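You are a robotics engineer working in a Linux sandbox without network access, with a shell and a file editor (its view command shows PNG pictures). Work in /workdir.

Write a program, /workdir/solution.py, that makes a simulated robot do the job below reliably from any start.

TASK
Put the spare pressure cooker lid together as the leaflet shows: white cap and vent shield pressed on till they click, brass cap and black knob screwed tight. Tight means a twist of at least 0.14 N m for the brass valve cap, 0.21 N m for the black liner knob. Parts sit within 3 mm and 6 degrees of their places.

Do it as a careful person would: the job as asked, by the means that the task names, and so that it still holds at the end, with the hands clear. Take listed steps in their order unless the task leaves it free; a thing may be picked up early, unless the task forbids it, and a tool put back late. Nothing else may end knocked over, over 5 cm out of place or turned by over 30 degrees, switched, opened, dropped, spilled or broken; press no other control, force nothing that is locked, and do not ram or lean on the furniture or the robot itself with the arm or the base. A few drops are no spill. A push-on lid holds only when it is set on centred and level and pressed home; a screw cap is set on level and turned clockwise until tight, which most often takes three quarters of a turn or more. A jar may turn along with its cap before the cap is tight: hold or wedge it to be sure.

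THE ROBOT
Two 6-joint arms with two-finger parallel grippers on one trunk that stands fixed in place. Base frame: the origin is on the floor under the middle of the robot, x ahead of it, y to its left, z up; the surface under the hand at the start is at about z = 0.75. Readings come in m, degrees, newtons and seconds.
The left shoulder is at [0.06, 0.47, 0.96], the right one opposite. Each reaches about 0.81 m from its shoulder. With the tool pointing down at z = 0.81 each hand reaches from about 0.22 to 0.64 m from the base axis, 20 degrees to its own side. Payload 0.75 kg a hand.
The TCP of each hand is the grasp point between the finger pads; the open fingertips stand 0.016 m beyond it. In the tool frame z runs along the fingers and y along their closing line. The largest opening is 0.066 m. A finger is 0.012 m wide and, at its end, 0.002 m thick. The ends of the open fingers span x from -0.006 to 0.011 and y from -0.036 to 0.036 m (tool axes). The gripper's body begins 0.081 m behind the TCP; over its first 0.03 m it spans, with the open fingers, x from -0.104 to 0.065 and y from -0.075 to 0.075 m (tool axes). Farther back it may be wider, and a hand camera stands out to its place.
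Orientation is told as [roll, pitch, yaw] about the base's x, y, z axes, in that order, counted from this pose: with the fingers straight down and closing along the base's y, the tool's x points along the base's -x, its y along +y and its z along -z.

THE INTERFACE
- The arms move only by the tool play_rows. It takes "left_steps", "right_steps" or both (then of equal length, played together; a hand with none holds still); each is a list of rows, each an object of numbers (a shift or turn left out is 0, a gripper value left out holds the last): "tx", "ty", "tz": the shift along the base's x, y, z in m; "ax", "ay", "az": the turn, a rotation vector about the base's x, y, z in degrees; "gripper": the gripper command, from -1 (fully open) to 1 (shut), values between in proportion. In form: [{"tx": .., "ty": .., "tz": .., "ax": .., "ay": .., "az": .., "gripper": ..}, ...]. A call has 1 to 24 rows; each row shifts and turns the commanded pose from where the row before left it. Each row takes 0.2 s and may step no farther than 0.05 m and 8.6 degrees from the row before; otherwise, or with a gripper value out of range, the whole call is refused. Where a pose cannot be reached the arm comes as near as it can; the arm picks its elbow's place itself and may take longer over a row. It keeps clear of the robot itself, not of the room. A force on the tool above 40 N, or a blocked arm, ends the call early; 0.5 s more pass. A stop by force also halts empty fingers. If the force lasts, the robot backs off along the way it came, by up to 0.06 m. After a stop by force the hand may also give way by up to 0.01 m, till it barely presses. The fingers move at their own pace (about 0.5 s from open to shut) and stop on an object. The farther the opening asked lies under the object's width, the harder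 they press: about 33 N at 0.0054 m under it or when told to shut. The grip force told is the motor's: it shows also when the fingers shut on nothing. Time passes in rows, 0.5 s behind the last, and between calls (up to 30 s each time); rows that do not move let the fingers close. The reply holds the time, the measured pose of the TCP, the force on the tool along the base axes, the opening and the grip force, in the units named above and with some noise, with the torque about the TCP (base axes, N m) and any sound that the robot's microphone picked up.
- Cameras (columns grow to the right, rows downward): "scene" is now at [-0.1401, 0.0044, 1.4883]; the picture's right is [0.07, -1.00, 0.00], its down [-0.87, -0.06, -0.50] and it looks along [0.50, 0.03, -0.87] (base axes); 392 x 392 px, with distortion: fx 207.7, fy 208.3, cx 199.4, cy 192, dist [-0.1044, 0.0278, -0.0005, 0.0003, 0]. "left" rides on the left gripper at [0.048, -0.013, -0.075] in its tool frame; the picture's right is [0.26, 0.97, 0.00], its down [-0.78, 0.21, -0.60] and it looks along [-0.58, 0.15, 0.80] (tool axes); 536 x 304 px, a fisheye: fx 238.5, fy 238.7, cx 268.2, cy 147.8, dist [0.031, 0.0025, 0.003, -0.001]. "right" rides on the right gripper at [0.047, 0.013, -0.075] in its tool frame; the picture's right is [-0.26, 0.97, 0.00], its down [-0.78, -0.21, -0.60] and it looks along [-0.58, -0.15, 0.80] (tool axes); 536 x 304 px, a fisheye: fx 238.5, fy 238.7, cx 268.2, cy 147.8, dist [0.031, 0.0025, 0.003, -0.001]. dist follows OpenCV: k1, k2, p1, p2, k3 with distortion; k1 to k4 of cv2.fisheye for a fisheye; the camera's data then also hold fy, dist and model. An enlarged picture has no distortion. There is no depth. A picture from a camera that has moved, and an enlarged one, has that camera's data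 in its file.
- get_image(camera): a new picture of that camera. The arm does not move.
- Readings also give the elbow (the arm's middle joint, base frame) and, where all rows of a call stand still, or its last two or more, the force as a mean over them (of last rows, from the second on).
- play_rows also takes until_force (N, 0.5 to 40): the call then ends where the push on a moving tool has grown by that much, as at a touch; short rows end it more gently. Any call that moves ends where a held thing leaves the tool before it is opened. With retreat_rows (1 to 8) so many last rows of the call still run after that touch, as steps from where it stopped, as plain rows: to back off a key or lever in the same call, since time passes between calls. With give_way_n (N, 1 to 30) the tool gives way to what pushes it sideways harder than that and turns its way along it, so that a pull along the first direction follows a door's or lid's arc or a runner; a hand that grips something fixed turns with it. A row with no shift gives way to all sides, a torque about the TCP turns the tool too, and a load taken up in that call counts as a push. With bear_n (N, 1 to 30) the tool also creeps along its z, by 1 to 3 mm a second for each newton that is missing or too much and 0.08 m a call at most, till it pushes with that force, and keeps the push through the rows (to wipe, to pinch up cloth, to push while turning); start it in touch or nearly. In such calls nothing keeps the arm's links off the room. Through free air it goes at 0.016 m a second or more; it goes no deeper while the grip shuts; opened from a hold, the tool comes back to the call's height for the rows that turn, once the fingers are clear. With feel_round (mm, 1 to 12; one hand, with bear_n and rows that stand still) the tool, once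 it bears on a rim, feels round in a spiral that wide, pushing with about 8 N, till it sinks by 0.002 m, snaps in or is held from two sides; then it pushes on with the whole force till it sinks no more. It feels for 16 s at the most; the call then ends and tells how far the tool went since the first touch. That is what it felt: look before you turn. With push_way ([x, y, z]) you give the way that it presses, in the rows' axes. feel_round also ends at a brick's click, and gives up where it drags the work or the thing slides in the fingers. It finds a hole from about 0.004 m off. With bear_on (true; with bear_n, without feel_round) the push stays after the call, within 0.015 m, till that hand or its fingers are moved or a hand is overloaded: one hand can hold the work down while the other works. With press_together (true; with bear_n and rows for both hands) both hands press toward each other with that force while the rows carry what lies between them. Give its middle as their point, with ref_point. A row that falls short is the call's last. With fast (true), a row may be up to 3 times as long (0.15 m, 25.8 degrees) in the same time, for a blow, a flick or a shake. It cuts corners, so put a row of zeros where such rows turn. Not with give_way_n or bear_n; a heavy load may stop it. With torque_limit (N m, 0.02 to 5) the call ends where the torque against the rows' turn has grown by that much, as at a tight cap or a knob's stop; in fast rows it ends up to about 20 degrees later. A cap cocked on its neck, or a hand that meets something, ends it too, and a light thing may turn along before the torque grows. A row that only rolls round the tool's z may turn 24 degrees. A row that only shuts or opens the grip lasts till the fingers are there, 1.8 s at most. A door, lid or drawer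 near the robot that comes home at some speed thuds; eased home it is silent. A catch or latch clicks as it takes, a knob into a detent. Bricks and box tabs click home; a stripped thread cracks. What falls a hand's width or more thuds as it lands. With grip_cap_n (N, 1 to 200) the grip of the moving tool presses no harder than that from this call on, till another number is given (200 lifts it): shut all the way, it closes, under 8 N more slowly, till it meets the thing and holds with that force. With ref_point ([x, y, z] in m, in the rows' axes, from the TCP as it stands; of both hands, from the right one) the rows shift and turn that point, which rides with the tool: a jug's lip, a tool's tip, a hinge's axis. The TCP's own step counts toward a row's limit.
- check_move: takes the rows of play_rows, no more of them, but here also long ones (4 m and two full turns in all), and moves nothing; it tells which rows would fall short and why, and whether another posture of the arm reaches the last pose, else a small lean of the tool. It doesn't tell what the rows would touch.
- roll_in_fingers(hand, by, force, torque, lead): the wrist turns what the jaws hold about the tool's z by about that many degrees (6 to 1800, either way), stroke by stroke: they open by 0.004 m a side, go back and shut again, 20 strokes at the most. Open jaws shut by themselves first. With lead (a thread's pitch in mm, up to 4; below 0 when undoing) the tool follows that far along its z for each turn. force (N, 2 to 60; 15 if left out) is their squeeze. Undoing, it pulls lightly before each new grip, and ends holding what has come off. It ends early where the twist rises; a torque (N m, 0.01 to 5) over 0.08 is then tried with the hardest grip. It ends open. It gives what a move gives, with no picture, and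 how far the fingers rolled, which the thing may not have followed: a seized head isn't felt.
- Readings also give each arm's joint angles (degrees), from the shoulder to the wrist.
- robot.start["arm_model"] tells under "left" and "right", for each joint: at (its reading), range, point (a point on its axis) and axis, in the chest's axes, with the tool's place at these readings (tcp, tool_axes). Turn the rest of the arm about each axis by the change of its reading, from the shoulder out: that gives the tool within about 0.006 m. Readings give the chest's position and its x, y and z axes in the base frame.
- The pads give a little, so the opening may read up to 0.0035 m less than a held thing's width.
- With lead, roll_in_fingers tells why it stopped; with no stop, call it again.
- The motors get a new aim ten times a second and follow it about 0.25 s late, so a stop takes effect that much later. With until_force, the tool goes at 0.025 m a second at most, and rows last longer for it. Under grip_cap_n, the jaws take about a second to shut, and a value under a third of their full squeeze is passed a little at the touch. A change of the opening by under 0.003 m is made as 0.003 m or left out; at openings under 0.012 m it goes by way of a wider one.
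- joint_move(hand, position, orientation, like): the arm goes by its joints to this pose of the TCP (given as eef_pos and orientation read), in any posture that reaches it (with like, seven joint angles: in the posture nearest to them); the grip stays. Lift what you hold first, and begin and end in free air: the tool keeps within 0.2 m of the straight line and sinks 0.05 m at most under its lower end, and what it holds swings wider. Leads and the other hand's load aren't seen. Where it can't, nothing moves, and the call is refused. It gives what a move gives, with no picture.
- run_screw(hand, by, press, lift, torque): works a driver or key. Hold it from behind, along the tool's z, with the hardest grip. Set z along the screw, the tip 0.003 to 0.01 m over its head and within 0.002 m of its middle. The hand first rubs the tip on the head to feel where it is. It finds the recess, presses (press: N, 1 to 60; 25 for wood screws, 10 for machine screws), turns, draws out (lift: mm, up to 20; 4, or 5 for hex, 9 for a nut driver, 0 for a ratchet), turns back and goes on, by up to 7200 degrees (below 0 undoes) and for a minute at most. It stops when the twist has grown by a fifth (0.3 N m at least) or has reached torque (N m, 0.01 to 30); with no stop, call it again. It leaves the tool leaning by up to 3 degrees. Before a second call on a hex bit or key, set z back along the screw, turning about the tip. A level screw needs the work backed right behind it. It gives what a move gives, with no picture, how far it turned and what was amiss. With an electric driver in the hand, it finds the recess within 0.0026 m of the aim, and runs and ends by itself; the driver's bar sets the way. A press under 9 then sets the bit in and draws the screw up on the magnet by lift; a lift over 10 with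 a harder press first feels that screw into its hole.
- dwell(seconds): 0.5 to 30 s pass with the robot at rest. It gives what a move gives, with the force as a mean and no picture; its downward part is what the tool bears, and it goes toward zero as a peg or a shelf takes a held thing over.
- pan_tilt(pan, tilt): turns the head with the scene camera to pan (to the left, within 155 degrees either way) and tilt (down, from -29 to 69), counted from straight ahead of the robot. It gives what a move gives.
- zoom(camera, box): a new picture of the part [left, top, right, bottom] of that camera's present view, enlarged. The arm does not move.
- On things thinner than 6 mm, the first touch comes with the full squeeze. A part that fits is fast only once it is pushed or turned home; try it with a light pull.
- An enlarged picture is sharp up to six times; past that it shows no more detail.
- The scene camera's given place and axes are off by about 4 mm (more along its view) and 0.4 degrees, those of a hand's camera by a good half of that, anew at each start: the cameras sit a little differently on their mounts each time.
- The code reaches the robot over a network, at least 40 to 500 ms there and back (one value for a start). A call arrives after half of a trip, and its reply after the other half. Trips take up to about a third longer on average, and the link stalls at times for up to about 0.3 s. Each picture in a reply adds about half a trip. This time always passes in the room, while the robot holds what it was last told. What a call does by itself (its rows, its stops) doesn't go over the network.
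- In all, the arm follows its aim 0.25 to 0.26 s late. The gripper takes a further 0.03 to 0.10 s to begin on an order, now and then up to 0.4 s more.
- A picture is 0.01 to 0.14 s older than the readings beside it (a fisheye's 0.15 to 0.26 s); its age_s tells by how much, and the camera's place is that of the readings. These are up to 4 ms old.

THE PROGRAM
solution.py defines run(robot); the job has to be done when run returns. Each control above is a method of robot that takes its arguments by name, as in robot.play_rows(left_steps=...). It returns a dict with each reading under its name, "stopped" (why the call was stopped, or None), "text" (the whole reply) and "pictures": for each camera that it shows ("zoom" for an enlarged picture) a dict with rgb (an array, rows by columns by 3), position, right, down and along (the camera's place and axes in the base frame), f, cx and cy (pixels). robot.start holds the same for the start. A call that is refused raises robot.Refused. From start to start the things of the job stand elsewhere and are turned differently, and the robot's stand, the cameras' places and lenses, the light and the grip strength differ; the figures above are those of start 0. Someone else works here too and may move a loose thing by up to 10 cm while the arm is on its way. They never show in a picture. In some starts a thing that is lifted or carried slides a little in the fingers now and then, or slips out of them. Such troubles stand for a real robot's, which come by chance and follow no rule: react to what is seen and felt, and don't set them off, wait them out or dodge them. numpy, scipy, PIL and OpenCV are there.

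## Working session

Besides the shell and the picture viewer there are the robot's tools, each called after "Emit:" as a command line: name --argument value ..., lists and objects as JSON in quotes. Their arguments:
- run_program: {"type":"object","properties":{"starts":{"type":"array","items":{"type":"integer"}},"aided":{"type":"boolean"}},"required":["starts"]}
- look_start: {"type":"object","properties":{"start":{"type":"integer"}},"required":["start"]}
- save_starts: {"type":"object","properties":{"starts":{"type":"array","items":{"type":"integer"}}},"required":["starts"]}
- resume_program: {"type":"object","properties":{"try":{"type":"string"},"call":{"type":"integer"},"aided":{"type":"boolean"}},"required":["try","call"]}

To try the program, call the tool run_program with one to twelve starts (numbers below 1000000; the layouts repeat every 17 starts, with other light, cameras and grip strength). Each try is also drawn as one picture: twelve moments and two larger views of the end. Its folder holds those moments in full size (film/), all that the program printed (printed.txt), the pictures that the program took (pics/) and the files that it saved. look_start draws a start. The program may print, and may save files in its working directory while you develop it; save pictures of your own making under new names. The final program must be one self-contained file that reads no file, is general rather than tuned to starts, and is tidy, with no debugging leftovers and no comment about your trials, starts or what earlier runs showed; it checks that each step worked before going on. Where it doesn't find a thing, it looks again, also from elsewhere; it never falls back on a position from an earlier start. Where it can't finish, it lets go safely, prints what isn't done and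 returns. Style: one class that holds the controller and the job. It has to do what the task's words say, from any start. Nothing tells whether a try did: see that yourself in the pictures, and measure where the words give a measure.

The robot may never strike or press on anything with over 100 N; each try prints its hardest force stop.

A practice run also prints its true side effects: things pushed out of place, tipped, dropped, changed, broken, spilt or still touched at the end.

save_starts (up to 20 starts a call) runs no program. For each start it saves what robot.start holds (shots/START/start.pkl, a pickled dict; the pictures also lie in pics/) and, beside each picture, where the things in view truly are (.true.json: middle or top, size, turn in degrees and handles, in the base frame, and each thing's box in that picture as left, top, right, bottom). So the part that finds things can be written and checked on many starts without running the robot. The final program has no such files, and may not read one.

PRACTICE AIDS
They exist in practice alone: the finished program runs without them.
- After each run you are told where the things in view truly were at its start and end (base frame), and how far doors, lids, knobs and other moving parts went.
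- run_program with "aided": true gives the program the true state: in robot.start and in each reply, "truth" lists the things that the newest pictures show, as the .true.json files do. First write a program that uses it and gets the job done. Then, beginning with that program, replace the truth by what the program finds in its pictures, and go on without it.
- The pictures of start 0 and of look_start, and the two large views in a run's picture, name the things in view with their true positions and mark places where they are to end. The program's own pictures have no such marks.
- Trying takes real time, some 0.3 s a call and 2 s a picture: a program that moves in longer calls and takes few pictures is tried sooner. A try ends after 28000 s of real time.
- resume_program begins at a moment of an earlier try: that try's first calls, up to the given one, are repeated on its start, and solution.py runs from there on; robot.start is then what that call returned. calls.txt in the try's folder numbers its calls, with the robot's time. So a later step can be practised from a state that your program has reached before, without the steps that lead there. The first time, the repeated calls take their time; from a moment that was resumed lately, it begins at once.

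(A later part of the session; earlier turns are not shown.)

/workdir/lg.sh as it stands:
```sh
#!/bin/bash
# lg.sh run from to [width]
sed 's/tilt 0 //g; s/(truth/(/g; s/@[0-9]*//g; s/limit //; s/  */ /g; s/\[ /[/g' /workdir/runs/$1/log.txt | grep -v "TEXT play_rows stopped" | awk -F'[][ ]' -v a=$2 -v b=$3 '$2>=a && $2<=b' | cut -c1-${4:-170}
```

```bash
cd /workdir && cat exp/under2.py && cat src/f_handle.py
```

```text
def trial(j, p, az):
    home = j.lid[:3, 3].copy(); j.locate(p); old = p.T
    log('TRIAL', p.name, az)
    move = j.plan(p, aside=True)
    at = home + 152 * np.array([np.cos(az * DEG), np.sin(az * DEG), 0])
    poses = np.array([laid(p, R @ p.T[:3, :3], at, BOARD_TOP) for R in turn(2, SPINS)])
    j.map_heights(without=p); holds = grasps(p)[1]; T0 = squared_up(p, p.T)
    poses = np.array([laid(p, R @ T0[:3, :3], at, BOARD_TOP) for R in turn(2, SPINS[::2])])
    c0 = grasp_costs(j.maps, p, T0); c = np.array([grasp_costs(j.maps, p, T) + c0 for T in poses])
    if np.isinf(c.min()): return log('SKIP')
    k, side, kind, spin = np.unravel_index(c.argmin(), c.shape)
    grasp = pose(inv(p.T[:3, :3]) @ T0[:3, :3]) @ holds[kind, spin]
    j.take(p, HANDS[side], grasp); j.put_down(*near_poses(poses[k] @ holds[kind, spin] @ inv(grasp))); j.locate(p)
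    pts = apply(p.T, p.hull); d = unit((apply(p.T, p.middle) - j.lid[:3, 3]) * (1, 1, 0))
    far = max(s for s in range(80) if (norm((pts - j.lid[:3, 3] - s * d)[:, :2], axis=1) > np.minimum(72 + 1.22 * (pts[:, 2] - 762), 111) + 1).all())
    j.draw_lid(j.lid[:3, 3] + far * d)
    log('UNDER', p.name, 'r', norm((apply(p.T, p.middle) - j.lid[:3, 3])[:2]).round(), 'lean', round(lean(p.T) / DEG))
    j.lid_home = j.lid[:3, 3]; p.T = old; p.leads = []
    t = j.readings['time_s']
    for attempt in range(3):
        try:
            if attempt: j.recover()
            j.fetch(p); log('GOT', p.name, round(j.readings['time_s'] - t)); break
        except RuntimeError as e: print(p.name, e)
    j.recover(); j.lid_home = home
    if j.lid_can_go(home): j.draw_lid(home)
def run(robot):
    j = begin(robot)
    j.prepare()
    for p, az in zip([p for p in j.parts if not p.large], (140, 220, 235, 140, 125, 220)):
        try: trial(j, p, az)
        except RuntimeError as e: print('trial', p.name, e); j.recover()
    j.leave()

    # Taking and putting

    def stages(self, part):
        """Free poses on the table or the board at which a part can be put down and gripped anew."""
        ways = [turn(2, yaw) for yaw in SPINS[::4]] if part.keyed else [np.eye(3)]
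        ways += attitudes((90,), 12) if lean(part.T) > 60 * DEG and not part.large else []
        rows, apart = ((290, 320, 470, 510), 45) if part.large else ((270, 330), 90)
        places = [(x, y) for x in rows for y in range(-360, 361, apart)]
        poses = []
        for at in np.array(places + [part.T[:2, 3]] * part.large, float):
            level = self.level_at(np.r_[at, 0])
            round_it = [at + (part.radius + (3 if part.large else 20)) * share * np.array([np.cos(a), np.sin(a)])
                        for a in SPINS for share in np.linspace(0, 1, 12)]
            heights = self.maps[9][cells(np.array(round_it))]
            free = heights.max() < level + 1 and all(norm(at - bad[:2]) > 40 for bad in self.bad_stages)
            if free and level < LID_FLOOR and (heights > level - 1).mean() > 0.8:
                poses += [laid(part, R, at, level) for R in ways]
        return poses

    def taking_costs(self, part, T):
        """The cost of each grasp of a part at a pose, raised for those like one that has failed there."""
        costs, tools = grasp_costs(self.maps, part, T), T @ grasps(part)[1]
        for hand, failed in part.failed_grasps:
            alike = (tools[..., :3, :3] * failed[:3, :3]).sum((-1, -2)) > 2.7
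            costs[HANDS.index(hand)] += 1.5 * (alike & (norm(tools[..., :3, 3] - failed[:3, 3], axis=-1) < 70))
        return costs

    def plan(self, part, aside=False):
        """The first move on the cheapest way to the part's place, if need be over stages; None if there is no way."""
        self.map_heights(without=part)
        pitch, holds = grasps(part)
        poses = [squared_up(part, part.T), self.seat(part)]
        costs = [self.taking_costs(part, poses[0]), grasp_costs(self.maps, part, poses[1])]
        blind = 0.7 if part.large else np.inf   # pitched the other way, the camera does not see the seat
        costs[1] += np.where(pitch > -1 * DEG, ((pitch - 25 * DEG) / (30 * DEG)) ** 2, blind)[:, None]

        def brief(cost):
            return cost if part.keyed else cost.min(-1, keepdims=True)

        if aside or not (brief(costs[0]) + brief(costs[1])).min() < 1.5:
            stages = self.stages(part)
            poses += stages
            for T in stages:
                visits = sum(norm(T[:2, 3] - used[:2]) < 40 for used in part.used_stages)
                costs.append(self.taking_costs(part, T) + 0.4 * visits)
        table = np.array([brief(cost).ravel() for cost in costs])
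        onward = np.array([1.5 + (row + table).min(1) for row in table])
        to_go = np.where(np.arange(len(poses)) == 1, 0, np.inf)
        for _ in range(3):
            to_go[2:] = (onward[2:] + to_go).min(1, initial=np.inf)
        to_go[1] = np.inf if aside else 0
        goal = int(np.argmin(onward[0] + to_go))
        if not np.isfinite(onward[0, goal] + to_go[goal]):
            return None
        side, kind, spin = np.unravel_index(np.argmin(table[0] + table[goal]), brief(costs[0]).shape)
        spins = (spin, spin) if part.keyed else (costs[0][side, kind].argmin(), costs[goal][side, kind].argmin())
        grasp = pose(inv(part.T[:3, :3]) @ poses[0][:3, :3]) @ holds[kind, spins[0]]
        return SimpleNamespace(hand=HANDS[side], grasp=grasp, last=goal == 1,
                               goal=poses[goal] @ holds[kind, spins[1]] @ inv(grasp))

    def in_the_way(self, part, gap):
        """The nearest other loose part, if it comes closer to a part than a gap."""
        outline_of = {other.name: apply(other.T, other.hull)[:, :2]
                      for other in self.loose_parts() if other.T is not None}
        own = outline_of.pop(part.name)
        gaps = {name: norm(points[:, None] - own, axis=2).min() for name, points in outline_of.items()}
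        name = min(gaps, key=gaps.get, default=None)
        return next((other for other in self.parts if other.name == name and gaps[name] < gap), None)

    def refit_loose(self, hand, part):
        """Look once more at a part that the hand is about to take."""
        view = self.hand_view(hand, apply(part.T, np.vstack([part.hull + d for d in ball(0, 12)])))
        if part.large:
            spread = [4, 4, 3, 0.7 * DEG, 0.7 * DEG, 3 * DEG]
            fit = align([view], part.shape, part.T, spread, part.middle, windows=(12, 8, 5, 3, 2))
        else:   # in the hand's shadow its colour tells little, so only its edges are rated
            spread, view = [4, 4, 3, 1.5 * DEG, 1.5 * DEG, 6 * DEG], shrunk(view, 5 / scale(view, part.T[:3, 3]))
            near = search(view, part, [part.T], 5, spread)[0].T
            fit = align([view], part.shape, near, spread, part.middle, part.T, (2,))
        self.dbg = [view], fit
        if fit.score < 0.35:
            raise RuntimeError(f'the {part.name} is no longer where it was')
        part.T = fit.T

    def refit_held(self):
        """See how the part sits in the fingers, where it may slide, swing or squash; false if it does not show."""
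        held, part, known = self.held, self.held.part, inv(self.held.grasp)
        view = self.hand_view(held.hand, apply(self.held_pose(), np.vstack([part.hull + d for d in ball(0, 5)])))
        view.T = inv(view.tool) @ view.T
        view, pivot = shrunk(view, 6 / scale(view, PAD)), apply(held.grasp, PAD)
        squash = (self.opening(held.hand) + 1.4) / part.width
        forms = [np.eye(4)] + [np.diag([1, squash, 1, 1])] * (squash < 0.9 and not part.large)

        def best_of(steps, spread):
            fits = []
            for form in forms:
                for x, z, swung in steps:
                    start = form @ moved(known, np.r_[x, 0, z, 0, swung * DEG, 0], pivot)
                    fits.append(align([view], part.shape, start, spread, pivot, form @ known, (8, 5, 3, 2, 2)))
                    fits[-1].T = inv(form) @ fits[-1].T
            return max(fits, key=lambda fit: fit.score)

        swung, spread = 5 if part.large else 8, [1.5, 0.4, 1.5, 1.5 * DEG, 4.5 * DEG, 1.5 * DEG]
        steps = [(0, 0, 0), (2, 0, 0), (-2, 0, 0), (0, 2, 0), (0, -2, 0), (0, 4, 0), (0, 0, swung), (0, 0, -swung)]
        fit = best_of(steps, spread)
        if fit.score < 0.45:
            steps = [(x, z, k * swung) for x in (-6, -3, 0, 3, 6) for z in (-3, 0, 3, 6) for k in (-3, -1.5, 0, 1.5, 3)]
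            fit = max(fit, best_of(steps, [6, 0.4, 6, 2 * DEG, 25 * DEG, 2 * DEG]), key=lambda fit: fit.score)
        if part.keyed:   # it may also have spun about its hub
            other = max((align([view], part.shape, T, spread, pivot, windows=(8, 5, 3, 2, 2))
                         for T in fit.T @ pose(turn(2, np.arange(-30, 31, 3) * DEG))), key=lambda fit: fit.score)
            fit = other if other.score > fit.score + 0.04 else fit
        self.dbg = [view], fit
        if fit.score > 0.25:
            held.grasp = inv(pose(Rotation.from_matrix(fit.T[:3, :3]).as_matrix(), fit.T[:3, 3]))
        return fit.score > 0.25

    def check_held(self):
        if not self.refit_held():
            raise RuntimeError(f'the {self.held.part.name} does not show between the fingers')

    def refit_lid(self, hand, bearing=None, pinned=False):
        """Look at the lid, past what the hand holds and a part that it bears but that is not yet fitted.

        If the hand has just let go of that part, the lid is pinned there and can only have turned about it.
        """
        shape, pivot = self.lid_shape(), bearing.place if pinned else np.zeros(3)
        spread = [3 if pinned else 8] * 2 + [4, 1 * DEG, 1 * DEG, 5 * DEG]
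        view = self.hand_view(hand, apply(self.lid, ball(0, 110) * (1, 1, 0.2)))
        if self.held:
            hide_skin(view, apply(view.tool @ inv(self.held.grasp), self.held.part.skin))
            if self.held.part.keyed:   # what shows through the holes is good for a small correction only
                spread = [0.8, 0.8, 0.3, 0.1 * DEG, 0.1 * DEG, 0.4 * DEG]
                fit = align([view], shape, self.lid, spread, windows=(6, 4, 2, 2))
                self.dbg = [view], fit, shape
                self.lid = fit.T
                return view
        if bearing:
            shape += [SimpleNamespace(**{**vars(b), 'profile': b.profile * (1, 1, pinned)})
                      for b in set_at(bearing.shape, apply(inv(self.lid), self.seat(bearing)[:3, 3]))]
        small = shrunk(view, 1.2 * norm(self.lid[:3, 3] - view.T[:3, 3]) / view.f)
        starts = [self.lid, align([small], shape, self.lid, spread, pivot, windows=(8, 5, 3)).T,
                  slid_level(small, shape, self.lid, pivot, 6 if pinned else 10)[1]]
        fits = [align([view], shape, T, spread, pivot, self.lid, (5, 3, 2, 2)) for T in starts]
        fit = max(fits, key=lambda fit: fit.score)
        if fit.score < 0.48:   # it slides and turns easily
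            starts = [slid_level(small, shape, T, pivot, 6 if pinned else 40)
                      for T in spun(self.lid, self.lid @ pose(p=pivot), np.arange(-40, 41, 4) * DEG)]
            starts = [align([small], shape, T, spread, pivot, windows=(8, 5, 3)).T
                      for _, T in sorted(starts, key=lambda start: -start[0])[:4]]
            fits = [fit] + [align([view], shape, T, spread, pivot, windows=(5, 3, 2, 2)) for T in starts]
            fit = max(fits, key=lambda fit: fit.score - 0.05 * min(abs(difference(fit.T, self.lid)[5]) / (10 * DEG), 1))
        self.dbg = [view], fit, shape
        self.lid_lost = fit.score < 0.35
        if self.lid_lost:
            raise RuntimeError('the lid is not where it was')
        self.lid = fit.T
        return view

    def grip(self, part, hand, grasp):
        """Shut the fingers on a part near a planned grasp; they draw it to their middle."""
        width = self.fingers(hand, 0)
        if not part.width - 8 < width < part.width + 2:
            self.fingers(hand, part.width + 2 * LEAST_GAP)
            raise RuntimeError(f'the fingers shut to {width:.1f} mm on the {part.name}')
        step, closing = difference(inv(part.T) @ self.true_pose(hand), grasp, PAD), grasp[:3, 1]
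        step = np.r_[step[:3] - closing * (step[:3] @ closing), closing * (step[3:] @ closing)]
        self.held = SimpleNamespace(hand=hand, part=part, planned=grasp, grasp=moved(grasp, step, PAD), seated=False)

    def reach_for(self, part, hand, grasp):
        """Bring the open fingers round a part, looking at it on the way, and grip it."""
        part.failed_grasps.append((hand, part.T @ grasp))
        self.map_heights(without=part)
        self.fingers(hand, widest_opening(self.maps, part, squared_up(part, part.T) @ grasp))
        self.map_heights()
        self.go(hand, backed_off(part.T @ grasp, 32))
        self.anchor(hand)
        self.map_heights(without=part)
        self.refit_loose(hand, part)
        self.line(hand, backed_off(part.T @ grasp, 12), 5)
        self.refit_loose(hand, part)
        if self.settle(hand, backed_off(part.T @ grasp, 10), within=1.5) > 4:
            raise RuntimeError(f'the hand is held up on its way to the {part.name}')
        self.line(hand, part.T @ grasp, 3)
        missed = self.settle(hand, part.T @ grasp, within=0.8)
        if missed > 2.5:
            raise RuntimeError(f'the fingers do not get round the {part.name}')
        if missed > 0.8:   # the tips may be pressing on something
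            self.anchor(hand)
        self.grip(part, hand, grasp)

    def take(self, part, hand, grasp):
        self.reach_for(part, hand, grasp)
        self.line(hand, shift(z=15) @ self.true_pose(hand), 4)
        self.check_held()
        part.failed_grasps.pop()

    def held_pose(self):
        return self.true_pose(self.held.hand) @ inv(self.held.grasp)

    def relax(self):
        """Stop pushing with the held part."""
        self.lower(self.held_pose(), 0)

    def open_fingers(self):
        """Let go of the held part where it is; returns the hand."""
        held, self.held = self.held, None
        tool = self.true_pose(held.hand)
        held.part.T = tool @ inv(held.grasp)
        self.fingers(held.hand, widest_opening(self.maps, held.part, tool))
        return held.hand

    def let_go(self):
        if self.held.seated and self.held.part.fixing:
            self.relax()
        hand = self.open_fingers()
        self.line(hand, backed_off(self.true_pose(hand), 28), 5)

    def placing_costs(self, poses):
        """The cost of bringing the held part to each of some poses; at a pinch it is let go a little higher."""
        held = self.held
        return np.min([holding_costs(self.maps, held.part, held.hand, shift(z=z) @ poses @ held.grasp) + z / 2
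                       for z in (0, 4)], 0)

    def carry(self, poses, height, penalties=0):
        """Carry the held part to a height over the handiest of some poses, choosing anew if it slid on the way."""
        held = self.held
        for _ in range(4):
            grasp, costs = held.grasp, self.placing_costs(poses) + penalties
            if not np.isfinite(costs.min()):
                break
            goal = poses[np.argmin(costs)]
            self.go(held.hand, shift(z=height) @ goal @ grasp)
            self.anchor(held.hand)
            self.refit_held()
            slid = difference(inv(held.grasp), inv(grasp), apply(grasp, PAD))
            if norm(slid[:3]) < 3.5 and norm(slid[3:]) < (3 if held.part.large else 5) * DEG:
                return goal
        raise RuntimeError(f'the {held.part.name} sits badly in the fingers')

    def lower(self, T, height, push=0.0):
        """One step of the held part toward a height over a pose; returns the height that it has reached."""
        held = self.held
        error = self.nudge(held.hand, shift(z=height) @ T @ held.grasp, inv(held.grasp)[:3, 3], -push * UP, learn=False)
        return height - error[2]

    def put_down(self, poses, penalties=0):
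        """Set the held part down at one of some poses on the table or the board."""
        held, T = self.held, self.carry(poses, 16, penalties)
        self.line(held.hand, shift(z=3) @ T @ held.grasp, 3)
        self.settle(held.hand, shift(z=3) @ T @ held.grasp, apply(inv(held.grasp), held.part.middle), 1.2)
        for height in (0, -2, -4):
            reached = self.lower(T, height)
            if reached > height + 1.8 and height:
                break
        if reached > 8:
            self.bad_stages.append(T[:3, 3])
            raise RuntimeError(f'the {held.part.name} does not come down on the place for it')
        held.part.used_stages.append(T[:3, 3])
        self.let_go()

    def set_aside(self):
        """Put the held part down on a free place: squarely if the hand can, or else as it is held."""
        part = self.held.part
        part.T = self.held_pose()
        self.map_heights(without=part)
        poses = np.array(self.stages(part))
        if not np.isfinite(self.placing_costs(poses).min()):
            places = np.unique(apply(poses, part.middle).round(), axis=0)
            poses = np.array([laid(part, R @ part.T[:3, :3], at, self.level_at(at))
                              for at in places for R in turn(2, SPINS[::4])])
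        self.put_down(poses)

    def lid_can_go(self, place):
        """Whether the lid can be drawn to a place without closing in on a loose part."""
        points = [point[:2] for part in self.loose_parts() if part.T is not None for point in apply(part.T, part.hull)]
        return all(norm(point - place[:2]) >= min(norm(point - self.lid[:2, 3]), 122) for point in points)

    def draw_lid(self, place):
        """Draw the lid over the board by its stud."""
        stud, step = self.stud, (place - self.lid[:3, 3]) * (1, 1, 0)
        self.map_heights()
        stud.T = self.seat(stud)
        pitch, holds = grasps(stud)
        costs = self.taking_costs(stud, stud.T) + [awkwardness(hand, pose(p=step) @ stud.T @ holds) for hand in HANDS]
        costs += ((pitch[:, None] - 25 * DEG) / (30 * DEG)) ** 2
        if np.isinf(costs.min()):
            raise RuntimeError('no hand can draw the lid along')
        side, kind, spin = np.unravel_index(costs.argmin(), costs.shape)
        hand = HANDS[side]
        self.reach_for(stud, hand, holds[kind, spin])
        stud.failed_grasps.pop()
        self.held.seated = True
        self.line(hand, pose(p=step) @ self.true_pose(hand), 2)
        self.lid = pose(p=step) @ self.lid
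        self.relax()
        self.let_go()
        self.anchor(hand)
        self.refit_lid(hand)
        self.map_heights()

    def room_for(self, part):
        """A place for the lid, near its own and far from a part, at which the part can be fetched; or else None."""
        lid, places = self.lid, self.lid_home + 36 * turn(2, SPINS[::3])[:, :, 0]
        places = [place for place in places if self.lid_can_go(place)]
        try:
            for place in sorted(places, key=lambda place: -norm(place - apply(part.T, part.middle))):
                self.lid = pose(lid[:3, :3], place)
                if self.plan(part):
                    return place
        finally:
            self.lid = lid

    def fetch(self, part):
        """Get a part into a hand that can fit it, moving what is in its way and gripping it anew as needed."""
        for _ in range(7):
            self.locate(part)
            move, moving = self.plan(part), part
            other = self.in_the_way(part, 5 if move else 50)
            if other and (not move or part.radius < other.radius < 50):
                self.locate(other)
                aside = self.plan(other, aside=True)
                move, moving = (aside, other) if aside else (move, part)
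            if not move:
                place = self.room_for(part)
                if place is None:
                    break
                self.draw_lid(place)
                continue
            if move.last and moving.keyed:   # once in the hand, it hides most of the lid
                self.go(move.hand, shift(z=part.clear + 6) @ move.goal @ move.grasp)
                self.anchor(move.hand)
                self.refit_lid(move.hand)
            self.take(moving, move.hand, move.grasp)
            if move.last:
                return
            self.put_down(*near_poses(move.goal))
        raise RuntimeError(f'no hand can bring the {part.name} to its place')
```

```bash
cd /workdir && ./lg.sh 050_start180 677 700 260; sed -n '678,696p' runs/050_start180/calls.txt | cut -c1-400
```

```text
[677 1217s] board [565.7 30. 762. ] lean 0.0 az -23 yaw -0.1
[677 1217s] inspect black knob True [408.4 -81.4 772.6] lean 0.5 ( [406. -82. 772.] yaw -43.0 )
[677 1217s] DRAW [524.1 15.4 796.1] lean 0.2 az -171 yaw -2.3 -> [493.4 -10.3 796.1]
[678 1218s] fingers 23.9 -> 24.2 F 0.1
[684 1234s] loose 0.62 [0.5 0.02 -0.2 0.09 0.09 0. ]
[686 1236s] loose 0.63 [-0.01 -0.59 -0.44 0.27 0.37 0.02]
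[687 1237s] settle 1x 1.1 [0.5 -0.7 1.1 0. 0.2 0.4] 
[688 1239s] settle 0x 0.7 [-0.3 -0.6 0. -0. -0.1 0.1] 
[689 1240s] fingers 0.0 -> 7.1 F 26.1
[690 1245s] drag left [-30.4 -25.6 0.1 -0.1 1. -3.2] F [12.3 -3.6 3.5] M [-0.19 -0.04 0. ] ( [522. 14. 797.] yaw -93.0 )
[691 1247s] lower to 0.0 push 0 -> -0.1 [-0. 0. -0.1 -0. -0.1 -0.1] F [-1.5 0.2 3.9] M [-0.16 -0.17 -0.05]
[692 1248s] fingers 23.9 -> 24.2 F 0.0
[692 1248s] released
[695 1251s] lidfit 0.18 [14.03 28. 2.37 0.32 -0.03 7.21]
[695 1251s] PRINT trial black knob the lid is not where it was
[695 1251s] RECOVER
678 1218.3 s play_rows
679 1223.8 s play_rows
680 1226.1 s play_rows
681 1231.5 s play_rows
682 1232.8 s play_rows
683 1233.6 s joint_move
684 1233.7 s zoom
685 1235.8 s play_rows
686 1235.8 s zoom
687 1237.2 s play_rows
688 1239.2 s play_rows
689 1240.2 s play_rows
690 1245.3 s play_rows
691 1246.7 s play_rows
692 1247.7 s play_rows
693 1250.0 s play_rows
694 1250.8 s joint_move
695 1250.9 s zoom
696 1252.1 s joint_move
```

```bash
cd /workdir && cat src/d_arm.py
```

```text
JOINT_STIFFNESS = np.array([43.0, 265.0, 227.0, 14.0, 52.0, 10.4])   # N m per radian, as it shows in a push
TRAVEL_ROOM = 20.0
STROKE = 118 * DEG
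SNUG, WRIST_FRICTION = 0.12, 0.12   # N m
PARKED = {'left': np.array([20, -12, 95, 0, 85, 0]) * DEG, 'right': np.array([-20, -12, 95, 0, 85, 0]) * DEG}


def gravity_levers(hand, q):
    """For each joint, the lever in metres with which the weight of the hand turns it onward."""
    return -jacobian(hand, q, (0, 0, -110))[2] / 1000


def droop(hand, q):
    """How far each joint comes to rest beyond its aim under gravity."""
    return (np.array([0, 0.12, 0.25, 0, 0, 0]) + np.array([0, 2.15, 0.6, 2, 1.2, 0]) * gravity_levers(hand, q)) * DEG


def play(load):
    """How far each joint stays short of its aim by friction, given how far its load bends it."""
    return np.array([0.11, 0.08, 0.25, 0, 0, 0]) * DEG + np.array([0, 0.6, 0, 0, 0, 0]) * np.abs(load)


def box_round(picture, points, least, most):
    """The square box of a distorted picture that holds points of its camera's frame."""
    slope = norm(points[:, :2], axis=1, keepdims=True) / np.maximum(points[:, 2:], 1)
    if picture.get('model') == 'fisheye':
        radius = np.arctan(slope) * (1 + picture['dist'][0] * np.arctan(slope) ** 2)
    else:
        radius = slope * (1 + picture['dist'][0] * slope ** 2 + picture['dist'][1] * slope ** 4)
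    pixels = np.array([picture['cx'], picture['cy']]) + picture['f'] * radius * unit(points[:, :2])
    limit = np.array(picture['rgb'].shape[1::-1])
    low, high = np.clip(pixels.min(0), 0, limit), np.clip(pixels.max(0), 0, limit)
    size = int(np.clip((high - low).max(), least, min(most, limit.min())))
    corner = np.clip((low + high - size) / 2, 0, limit - size).astype(int)
    return [int(corner[0]), int(corner[1]), int(corner[0]) + size, int(corner[1]) + size]


def ball(centre, radius):
    return centre + radius * unit(np.array([(x, y, z) for x in (-1, 0, 1) for y in (-1, 0, 1) for z in (-1, 0, 1)]))


class LidAssembler:
    """Drives the two soft arms by what their cameras see and puts the lid together."""

    def __init__(self, robot):
        self.robot = robot
        self.readings = dict(robot.start)
        self.lenses = dict(robot.start['pictures'])
        self.gains = dict.fromkeys(self.lenses, np.ones(3))
        self.clicked = False
        self.arms = {}
        for hand in HANDS:
            given = inv(self.read_pose(hand)) @ camera_pose(self.lenses[hand])
            self.arms[hand] = SimpleNamespace(
                aim=None, way=np.ones(6), bias=np.zeros((2, 6)), errors=np.zeros(9), given_mount=given, mount=given)
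        self.scene_fix = np.eye(4)
        self.board = self.lid = self.lid_home = None
        self.lid_lost = False
        self.bad_stages = []
        self.parts, self.stud = leaflet_parts(), lid_stud()
        self.held = None
        self.bare_heights = np.full(MAP_SIZE, 850, np.float32)
        self.maps = {30: self.bare_heights}

    # Readings

    def call(self, control, **arguments):
        reply = getattr(self.robot, control)(**arguments)
        self.readings.update(reply)
        heard = ' '.join(line for line in reply['text'].lower().splitlines() if 'heard' in line)
        self.clicked |= 'snap' in heard or 'click' in heard
        return reply

    def read_pose(self, hand):
        R = Rotation.from_euler('xyz', self.readings[hand + '_orientation'], degrees=True).as_matrix()
        return pose(R @ FINGERS_DOWN, 1000 * np.array(self.readings[hand + '_eef_pos']))

    def read_joints(self, hand):
        return joints(hand, self.read_pose(hand))

    def opening(self, hand):
        return 1000 * self.readings[hand + '_width']

    def reading_error(self, hand, q, errors=None):
        """What the joints truly stand beyond their readings: a fixed part and one that grows with their load."""
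        errors = self.arms[hand].errors if errors is None else errors
        return errors[:6] + np.r_[0, errors[6:8], errors[8], errors[8], 0] * gravity_levers(hand, q)

    def true_pose(self, hand, q=None, errors=None):
        q = self.read_joints(hand) if q is None else q
        return forward(hand, q + self.reading_error(hand, q, errors))[0]

    def joints_for(self, hand, T):
        q = joints(hand, T)
        return q - self.reading_error(hand, q - self.reading_error(hand, q))

    # Motion

    def anchor(self, hand):
        """Set the commanded pose anew, so that it is known exactly and the hand rests where it is."""
        arm, q = self.arms[hand], self.read_joints(hand)
        arm.aim = q - droop(hand, q)
        T = forward(hand, arm.aim)[0]
        angles = Rotation.from_matrix(T[:3, :3] @ FINGERS_DOWN).as_euler('xyz', degrees=True)
        self.call('joint_move', hand=hand, position=list(T[:3, 3] / 1000), orientation=list(angles),
                  like=list(self.readings[hand + '_joint angles']))
        arm.bias[:] = 0

    def play(self, hand, aims, shake=True, **limits):
        """Send the joints through a list of aims; true if a torque limit ended it.

        A last small roll to and fro frees the wrist from friction.
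        """
        arm, steps = self.arms[hand], []
        T = forward(hand, arm.aim)[0]
        for aim in aims + ([aims[-1] + np.eye(6)[5] * 2 * DEG, aims[-1]] if shake else []) + [aims[-1]]:
            before, T = T, forward(hand, aim)[0]
            step = difference(T, before)
            count = int(max(norm(step[:3]) / 45, norm(step[3:]) / (8 * DEG))) + 1
            steps += [np.r_[step[:3] / 1000, step[3:] / DEG] / count] * count
        rows = [dict(zip(('tx', 'ty', 'tz', 'ax', 'ay', 'az'), map(float, step))) for step in steps]
        for first in range(0, len(rows), 24):
            stopped = self.call('play_rows', **{hand + '_steps': rows[first:first + 24]}, **limits)['stopped']
            if stopped:
                self.anchor(hand)
                if limits and 'torque' in stopped:
                    return True
                raise RuntimeError(f'the {hand} arm was stopped: {stopped}')
        arm.aim = aims[-1]
        return False

    def aim_for(self, hand, q, force=(0, 0, 0), point=PAD):
        """The aim that brings the joints to q from the side they come from, pushing with a force in newtons."""
        arm = self.arms[hand]
        load = droop(hand, q) - jacobian(hand, q, point)[:3].T @ force / 1000 / JOINT_STIFFNESS
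        return q - load + arm.way * play(load) + np.where(arm.way > 0, *arm.bias)

    def follow(self, hand, tools, push=0.0, **limits):
        """Go through a list of true poses, pushing down with a force in newtons."""
        arm, before, aims = self.arms[hand], self.read_joints(hand), []
        for q in (self.joints_for(hand, T) for T in tools):
            arm.way = np.where(np.abs(q - before) > 0.05 * DEG, np.sign(q - before), arm.way)
            aims.append(self.aim_for(hand, q, -push * UP))
            before = q
        return self.play(hand, aims, not push, **limits)

    def line(self, hand, T, pace=8.0):
        """Go straight to a true pose, by pace millimetres a row."""
        start = self.true_pose(hand)
        step = difference(T, start, PAD)
        count = int(max(norm(step[:3]) / pace, norm(step[3:]) / (4 * DEG))) + 1
        self.follow(hand, [moved(start, step * (k + 1) / count, PAD) for k in range(count)])

    def travel(self, hand, goal):
        """Go to joint readings by a way on which the gripper and what it holds stay above everything."""
        cloud = [fingertips(self.opening(hand)), behind_fingertips(self.opening(hand))]
        if self.held and self.held.hand == hand:
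            cloud.append(apply(inv(self.held.grasp), self.held.part.hull))
        start = self.read_joints(hand)
        count = int((np.abs(goal - start) / (np.array([3, 3.5, 4.5, 7, 7, 8]) * DEG)).max()) + 2
        tools = np.array([self.true_pose(hand, q) for q in np.linspace(start, goal, count)])
        rises = maximum_filter1d(np.maximum(TRAVEL_ROOM - headroom(self.maps[30], tools, np.vstack(cloud)), 0), 5)
        up, down = (np.linspace(0, rise, int(np.ceil(rise / 15)) + 1) for rise in rises[[0, -1]])
        path = [shift(z=z) @ tools[0] for z in up[1:]] + [shift(z=z) @ T for z, T in zip(rises, tools)]
        path += [shift(z=z) @ tools[-1] for z in np.r_[down, down[-1]][::-1]]
        self.follow(hand, path)

    def go(self, hand, T):
        """Bring a hand to a true pose, with the other one out of its way."""
        self.park(HANDS[hand == 'left'])
        self.travel(hand, self.joints_for(hand, T))

    def nudge(self, hand, T, point=PAD, force=(0, 0, 0), learn=True):
        """One closed-loop step toward a true pose. Joints with play turn back only where it is worth it."""
        arm, q = self.arms[hand], self.read_joints(hand)
        weights = np.r_[1, 1, 0.6, np.full(3, 0.5 / DEG)]
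        error = difference(T, self.true_pose(hand), point) * weights
        J = jacobian(hand, q + self.reading_error(hand, q), point) * weights[:, None]
        free = np.ones(6, bool)
        for _ in range(3):
            step = np.linalg.solve((J * free).T @ (J * free) + np.eye(6) * (0.1 / DEG) ** 2, (J * free).T @ error)
            free &= (step * arm.way > 0) | (np.abs(step) >= np.array([0.1, 0.2, 0.2, 0, 0, 0]) * DEG)
        step *= free
        arm.way = np.where(step != 0, np.sign(step), arm.way)
        self.play(hand, [self.aim_for(hand, q + step, force, point)])
        if learn:
            miss = 0.5 * (q + step - self.read_joints(hand))
            sides = np.array([arm.way > 0, arm.way < 0]) | (np.arange(6) > 2)
            arm.bias = np.clip(arm.bias + sides * miss, -0.5 * DEG, 0.5 * DEG)
        return difference(T, self.true_pose(hand), point)

    def settle(self, hand, T, point=PAD, within=0.6):
        """Nudge a hand till it is at a true pose; returns by how much it still misses."""
        error, weights = difference(T, self.true_pose(hand), point), (1, 1, 0.6)
        for _ in range(8):
            if norm(error[:3] * weights) < within and norm(error[3:]) < 1.5 * DEG:
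                break
            error = self.nudge(hand, T, point)
        return norm(error[:3] * weights)

    def fingers(self, hand, opening):
        row = {'gripper': float(np.clip(1 - 2 * opening / FULL_OPENING, -1, 1))}
        for _ in range(3):
            if not self.call('play_rows', **{hand + '_steps': [row]})['stopped']:
                break
            self.anchor(hand)
        return self.opening(hand)

    def park(self, hand):
        if np.abs(self.read_joints(hand) - PARKED[hand]).max() > 5 * DEG:
            self.travel(hand, PARKED[hand])

    # Pictures

    def zoom(self, camera, T, points, least, most):
        """An enlarged, white-balanced picture of points from a camera at a pose; it carries the pose as it is read."""
        box = box_round(self.lenses[camera], apply(inv(T), points), least, most)
        picture = self.call('zoom', camera=camera, box=box)['pictures']['zoom']
        rgb = np.clip(picture['rgb'] * self.gains[camera], 0, 255).astype(np.uint8)
        view = make_view(rgb, picture['f'], (picture['cx'], picture['cy']), camera_pose(picture))
        view.subject = points.mean(0)
        return view

    def hand_view(self, hand, points):
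        """An enlarged picture of points from a hand's camera, with the fingers masked."""
        arm = self.arms[hand]
        view = self.zoom(hand, self.true_pose(hand) @ arm.mount, points, 90, 300)
        view.q = joints(hand, view.T @ inv(arm.given_mount))
        view.tool = self.true_pose(hand, view.q)
        view.T = view.tool @ arm.mount
        for piece in (np.vstack([FINGER_TIP, FINGER_ROOT]), np.vstack([FINGER_ROOT, FINGER_CARRIER])):
            for finger in both_fingers(piece, self.opening(hand)):
                hide(view, apply(view.tool, finger), 3)
        return view

    def scene_view(self, points, least=66, most=392):
        view = self.zoom('scene', self.scene_fix @ camera_pose(self.lenses['scene']), points, least, most)
        view.T = self.scene_fix @ view.T
        return view

    # Calibration

    def calibrate_mount(self, hand):
        """Find where the hand's camera truly sits from where it sees the open fingertips."""
        arm, edges = self.arms[hand], finger_edges(self.opening(hand))
        view = self.hand_view(hand, apply(self.true_pose(hand), np.vstack([edges[0] + d for d in ball(0, 9)])))
        view.T, view.hidden = arm.mount, 0 * view.hidden
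        look = unit(PAD - arm.mount[:3, 3])
        starts = [slid_round(view, edges, pose(p=look * depth), PAD, 45) for depth in np.arange(-12, 13, 1.5)]
        starts = [pose(p=apply(T, PAD) - PAD) for _, T in sorted(starts, key=lambda start: -start[0])[:3]]
        fit = max((align([view], edges, T, [6, 6, 6] + [0.1 * DEG] * 3, PAD) for T in starts), key=lambda f: f.score)
        if fit.score > 0.55:
            arm.mount = inv(fit.T) @ arm.mount
        return fit.score > 0.55

    def sighting_postures(self, hand, count):
        """Postures from which the hand sees the lid and which together tell most about the arm's errors."""
        random, mount = np.random.default_rng(0), self.arms[hand].mount
        bearing = np.arctan2(*(self.lid[:2, 3] - SHOULDER[hand][:2])[::-1])
        heading, tilt, roll, far = random.uniform((-2, -0.5, -0.5, 190), (2, 0.4, 0.5, 320), (20000, 4)).T
        R = tool_axes(bearing + heading, tilt) @ turn(0, roll)
        look = R @ mount[:3, :3] @ unit(np.array([0, -0.15, 1]))
        tools = pose(R, self.lid[:3, 3] - look * far[:, None] - R @ mount[:3, 3])
        usable = np.flatnonzero((freedom(joints(hand, tools)) > 4 * DEG) & (look[:, 2] < -0.55))
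        cloud = np.vstack([fingertips(FULL_OPENING), behind_fingertips(FULL_OPENING)])
        usable = usable[headroom(self.maps[30], tools[usable], cloud) > 45]
        found = []
        for k in sorted(usable, key=lambda k: max(look[k, 2], -0.7) + max(far[k], 270) / 600)[:600]:
            q = joints(hand, tools[k])
            J = jacobian(hand, q, apply(inv(tools[k]), self.lid[:3, 3]))
            J[3:] /= 0.5 * DEG
            found.append((q, np.c_[J, np.eye(6)[:, [0, 1, 5]]], look[k, 2]))
        chosen = [min(found, key=lambda f: f[2] + 0.2 * abs(f[0][5]))]
        while len(chosen) < count:
            known = sum(f[1].T @ f[1] for f in chosen) + np.eye(9) * 1e-3
            found = [f for f in found if norm(f[0] - chosen[-1][0]) > 30 * DEG] or found
            chosen.append(max(found, key=lambda f: np.linalg.slogdet(known + f[1].T @ f[1])[1]))
        route = [chosen.pop(0)[0]]
        while chosen:
            route.append(chosen.pop(int(np.argmin([norm(f[0] - route[-1]) for f in chosen])))[0])
        return route

    def lid_shape(self):
        return LID.shape + [b for part in self.parts if part.fitted for b in set_at(part.shape, part.place)]

    def sight_lid(self, view, doubt):
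        """The lid's pose as one picture shows it, given the angle by which the camera may be off."""
        shape, look = self.lid_shape(), self.lid[:3, 3] - view.T[:3, 3]
        small, spread = shrunk(view, 1.1 / scale(view, self.lid[:3, 3])), [30] * 3 + [5 * DEG] * 3
        grid = 2.5 * DEG * np.arange(-int(doubt / (2.5 * DEG)), int(doubt / (2.5 * DEG)) + 1)
        starts = [slid_round(small, shape, moved(self.lid, np.r_[look * far, unit(look) * roll]), (0, 0, 0),
                             int(2 * doubt * small.f) + 4) for roll in grid for far in grid]
        fits = [align([small], shape, T, spread, windows=(5, 3, 2)) for _, T in sorted(starts, key=lambda s: -s[0])[:3]]
        rough, fits = max(fits, key=lambda fit: fit.score).T, []
        for far in (0, -0.03, 0.03):   # the walls lie so close that one is easily taken for the next
            T = align([view], LID_FITTINGS, pose(p=look * far) @ rough, spread, windows=(5, 3, 2)).T
            for start in (T, pose(p=look * far) @ rough):
                fits.append(align([view], shape, start, spread, windows=(4, 3, 2, 2)))
        return max(fits, key=lambda fit: fit.score)

    def solve_calibration(self, sightings, first_guess):
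        """The joints' reading errors and the lid's place that explain all sightings of the lid."""
        usual = np.r_[np.zeros(6), 0.6, 0.8, 1.0] * DEG
        spread = np.r_[0.7, 0.7, 0.7, 2.5, 2.5, 3.5, 0.5, 0.8, 1.5] * DEG

        def lid_at(x):
            return pose(turn(2, x[20]), (x[18], x[19], LID_FLOOR))

        def misfit(x):
            errors = dict(zip(HANDS, (x[:9], x[9:18])))
            rows = [(errors[hand] - usual) / spread for hand in HANDS] + [(x[18:20] - first_guess[:2, 3]) / 6]
            for seen in sightings:
                off = difference(self.true_pose(seen.hand, seen.view.q, errors[seen.hand]) @ seen.T, lid_at(x))
                rows.append(off / np.r_[np.full(3, 0.8), np.full(3, 0.4 * DEG)] / (1 if seen.score > 0.48 else 4))
            return np.concatenate(rows)

        yaw = np.arctan2(self.lid[1, 0], self.lid[0, 0])
        start = np.r_[self.arms['left'].errors, self.arms['right'].errors, self.lid[:2, 3], yaw]
        best = least_squares(misfit, start, loss='soft_l1', f_scale=2, x_scale=np.r_[spread, spread, 5, 5, DEG],
                             max_nfev=15)
        self.arms['left'].errors, self.arms['right'].errors = best.x[:9], best.x[9:18]
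        return lid_at(best.x)

    def calibrate(self):
        """Let each hand look at the lid from several postures, to learn how its readings differ from the truth."""
        sightings, first_guess = [], self.lid
        for hand, side in zip(HANDS, (1, -1)):
            for y in (150, 50, 250):
                self.go(hand, pose(tool_axes(-side * 60 * DEG, 0), (260, side * y, 900)))
                self.gains[hand] = np.ones(3)
                if self.calibrate_mount(hand):
                    break
            views = []
            for q in self.sighting_postures(hand, 7):
                self.go(hand, forward(hand, q)[0])
                view = self.hand_view(hand, apply(self.lid, ball(0, 150) * (1, 1, 0.2)))
                fit = self.sight_lid(view, (7.5 if not views else 3 if len(views) < 3 else 2) * DEG)
                if fit.score > 0.3:
                    views.append(view)
                    sightings.append(SimpleNamespace(hand=hand, view=view, score=fit.score, T=inv(view.tool) @ fit.T))
                    self.lid = self.solve_calibration(sightings, first_guess)
            if len(views) < 4:
                raise RuntimeError(f'the {hand} hand could not make out the lid')
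            for seen in sightings[-len(views):]:   # an early fit may have caught the wrong edges
                tool = self.true_pose(hand, seen.view.q)
                seen.view.T = tool @ self.arms[hand].mount
                fit = align([seen.view], self.lid_shape(), self.lid, [30] * 3 + [5 * DEG] * 3, windows=(5, 3, 2, 2))
                if fit.score > seen.score:
                    seen.score, seen.T = fit.score, inv(tool) @ fit.T
            self.lid = self.solve_calibration(sightings, first_guess)
            floor = apply(self.lid, [(r * np.cos(a), r * np.sin(a), 0) for r in (25, 80) for a in range(44)])
            self.gains[hand] = np.median([tint(view, floor) for view in views], 0)
        self.scene_fix, self.lid_home = pose(p=self.lid[:3, 3] - first_guess[:3, 3]), self.lid[:3, 3]
```

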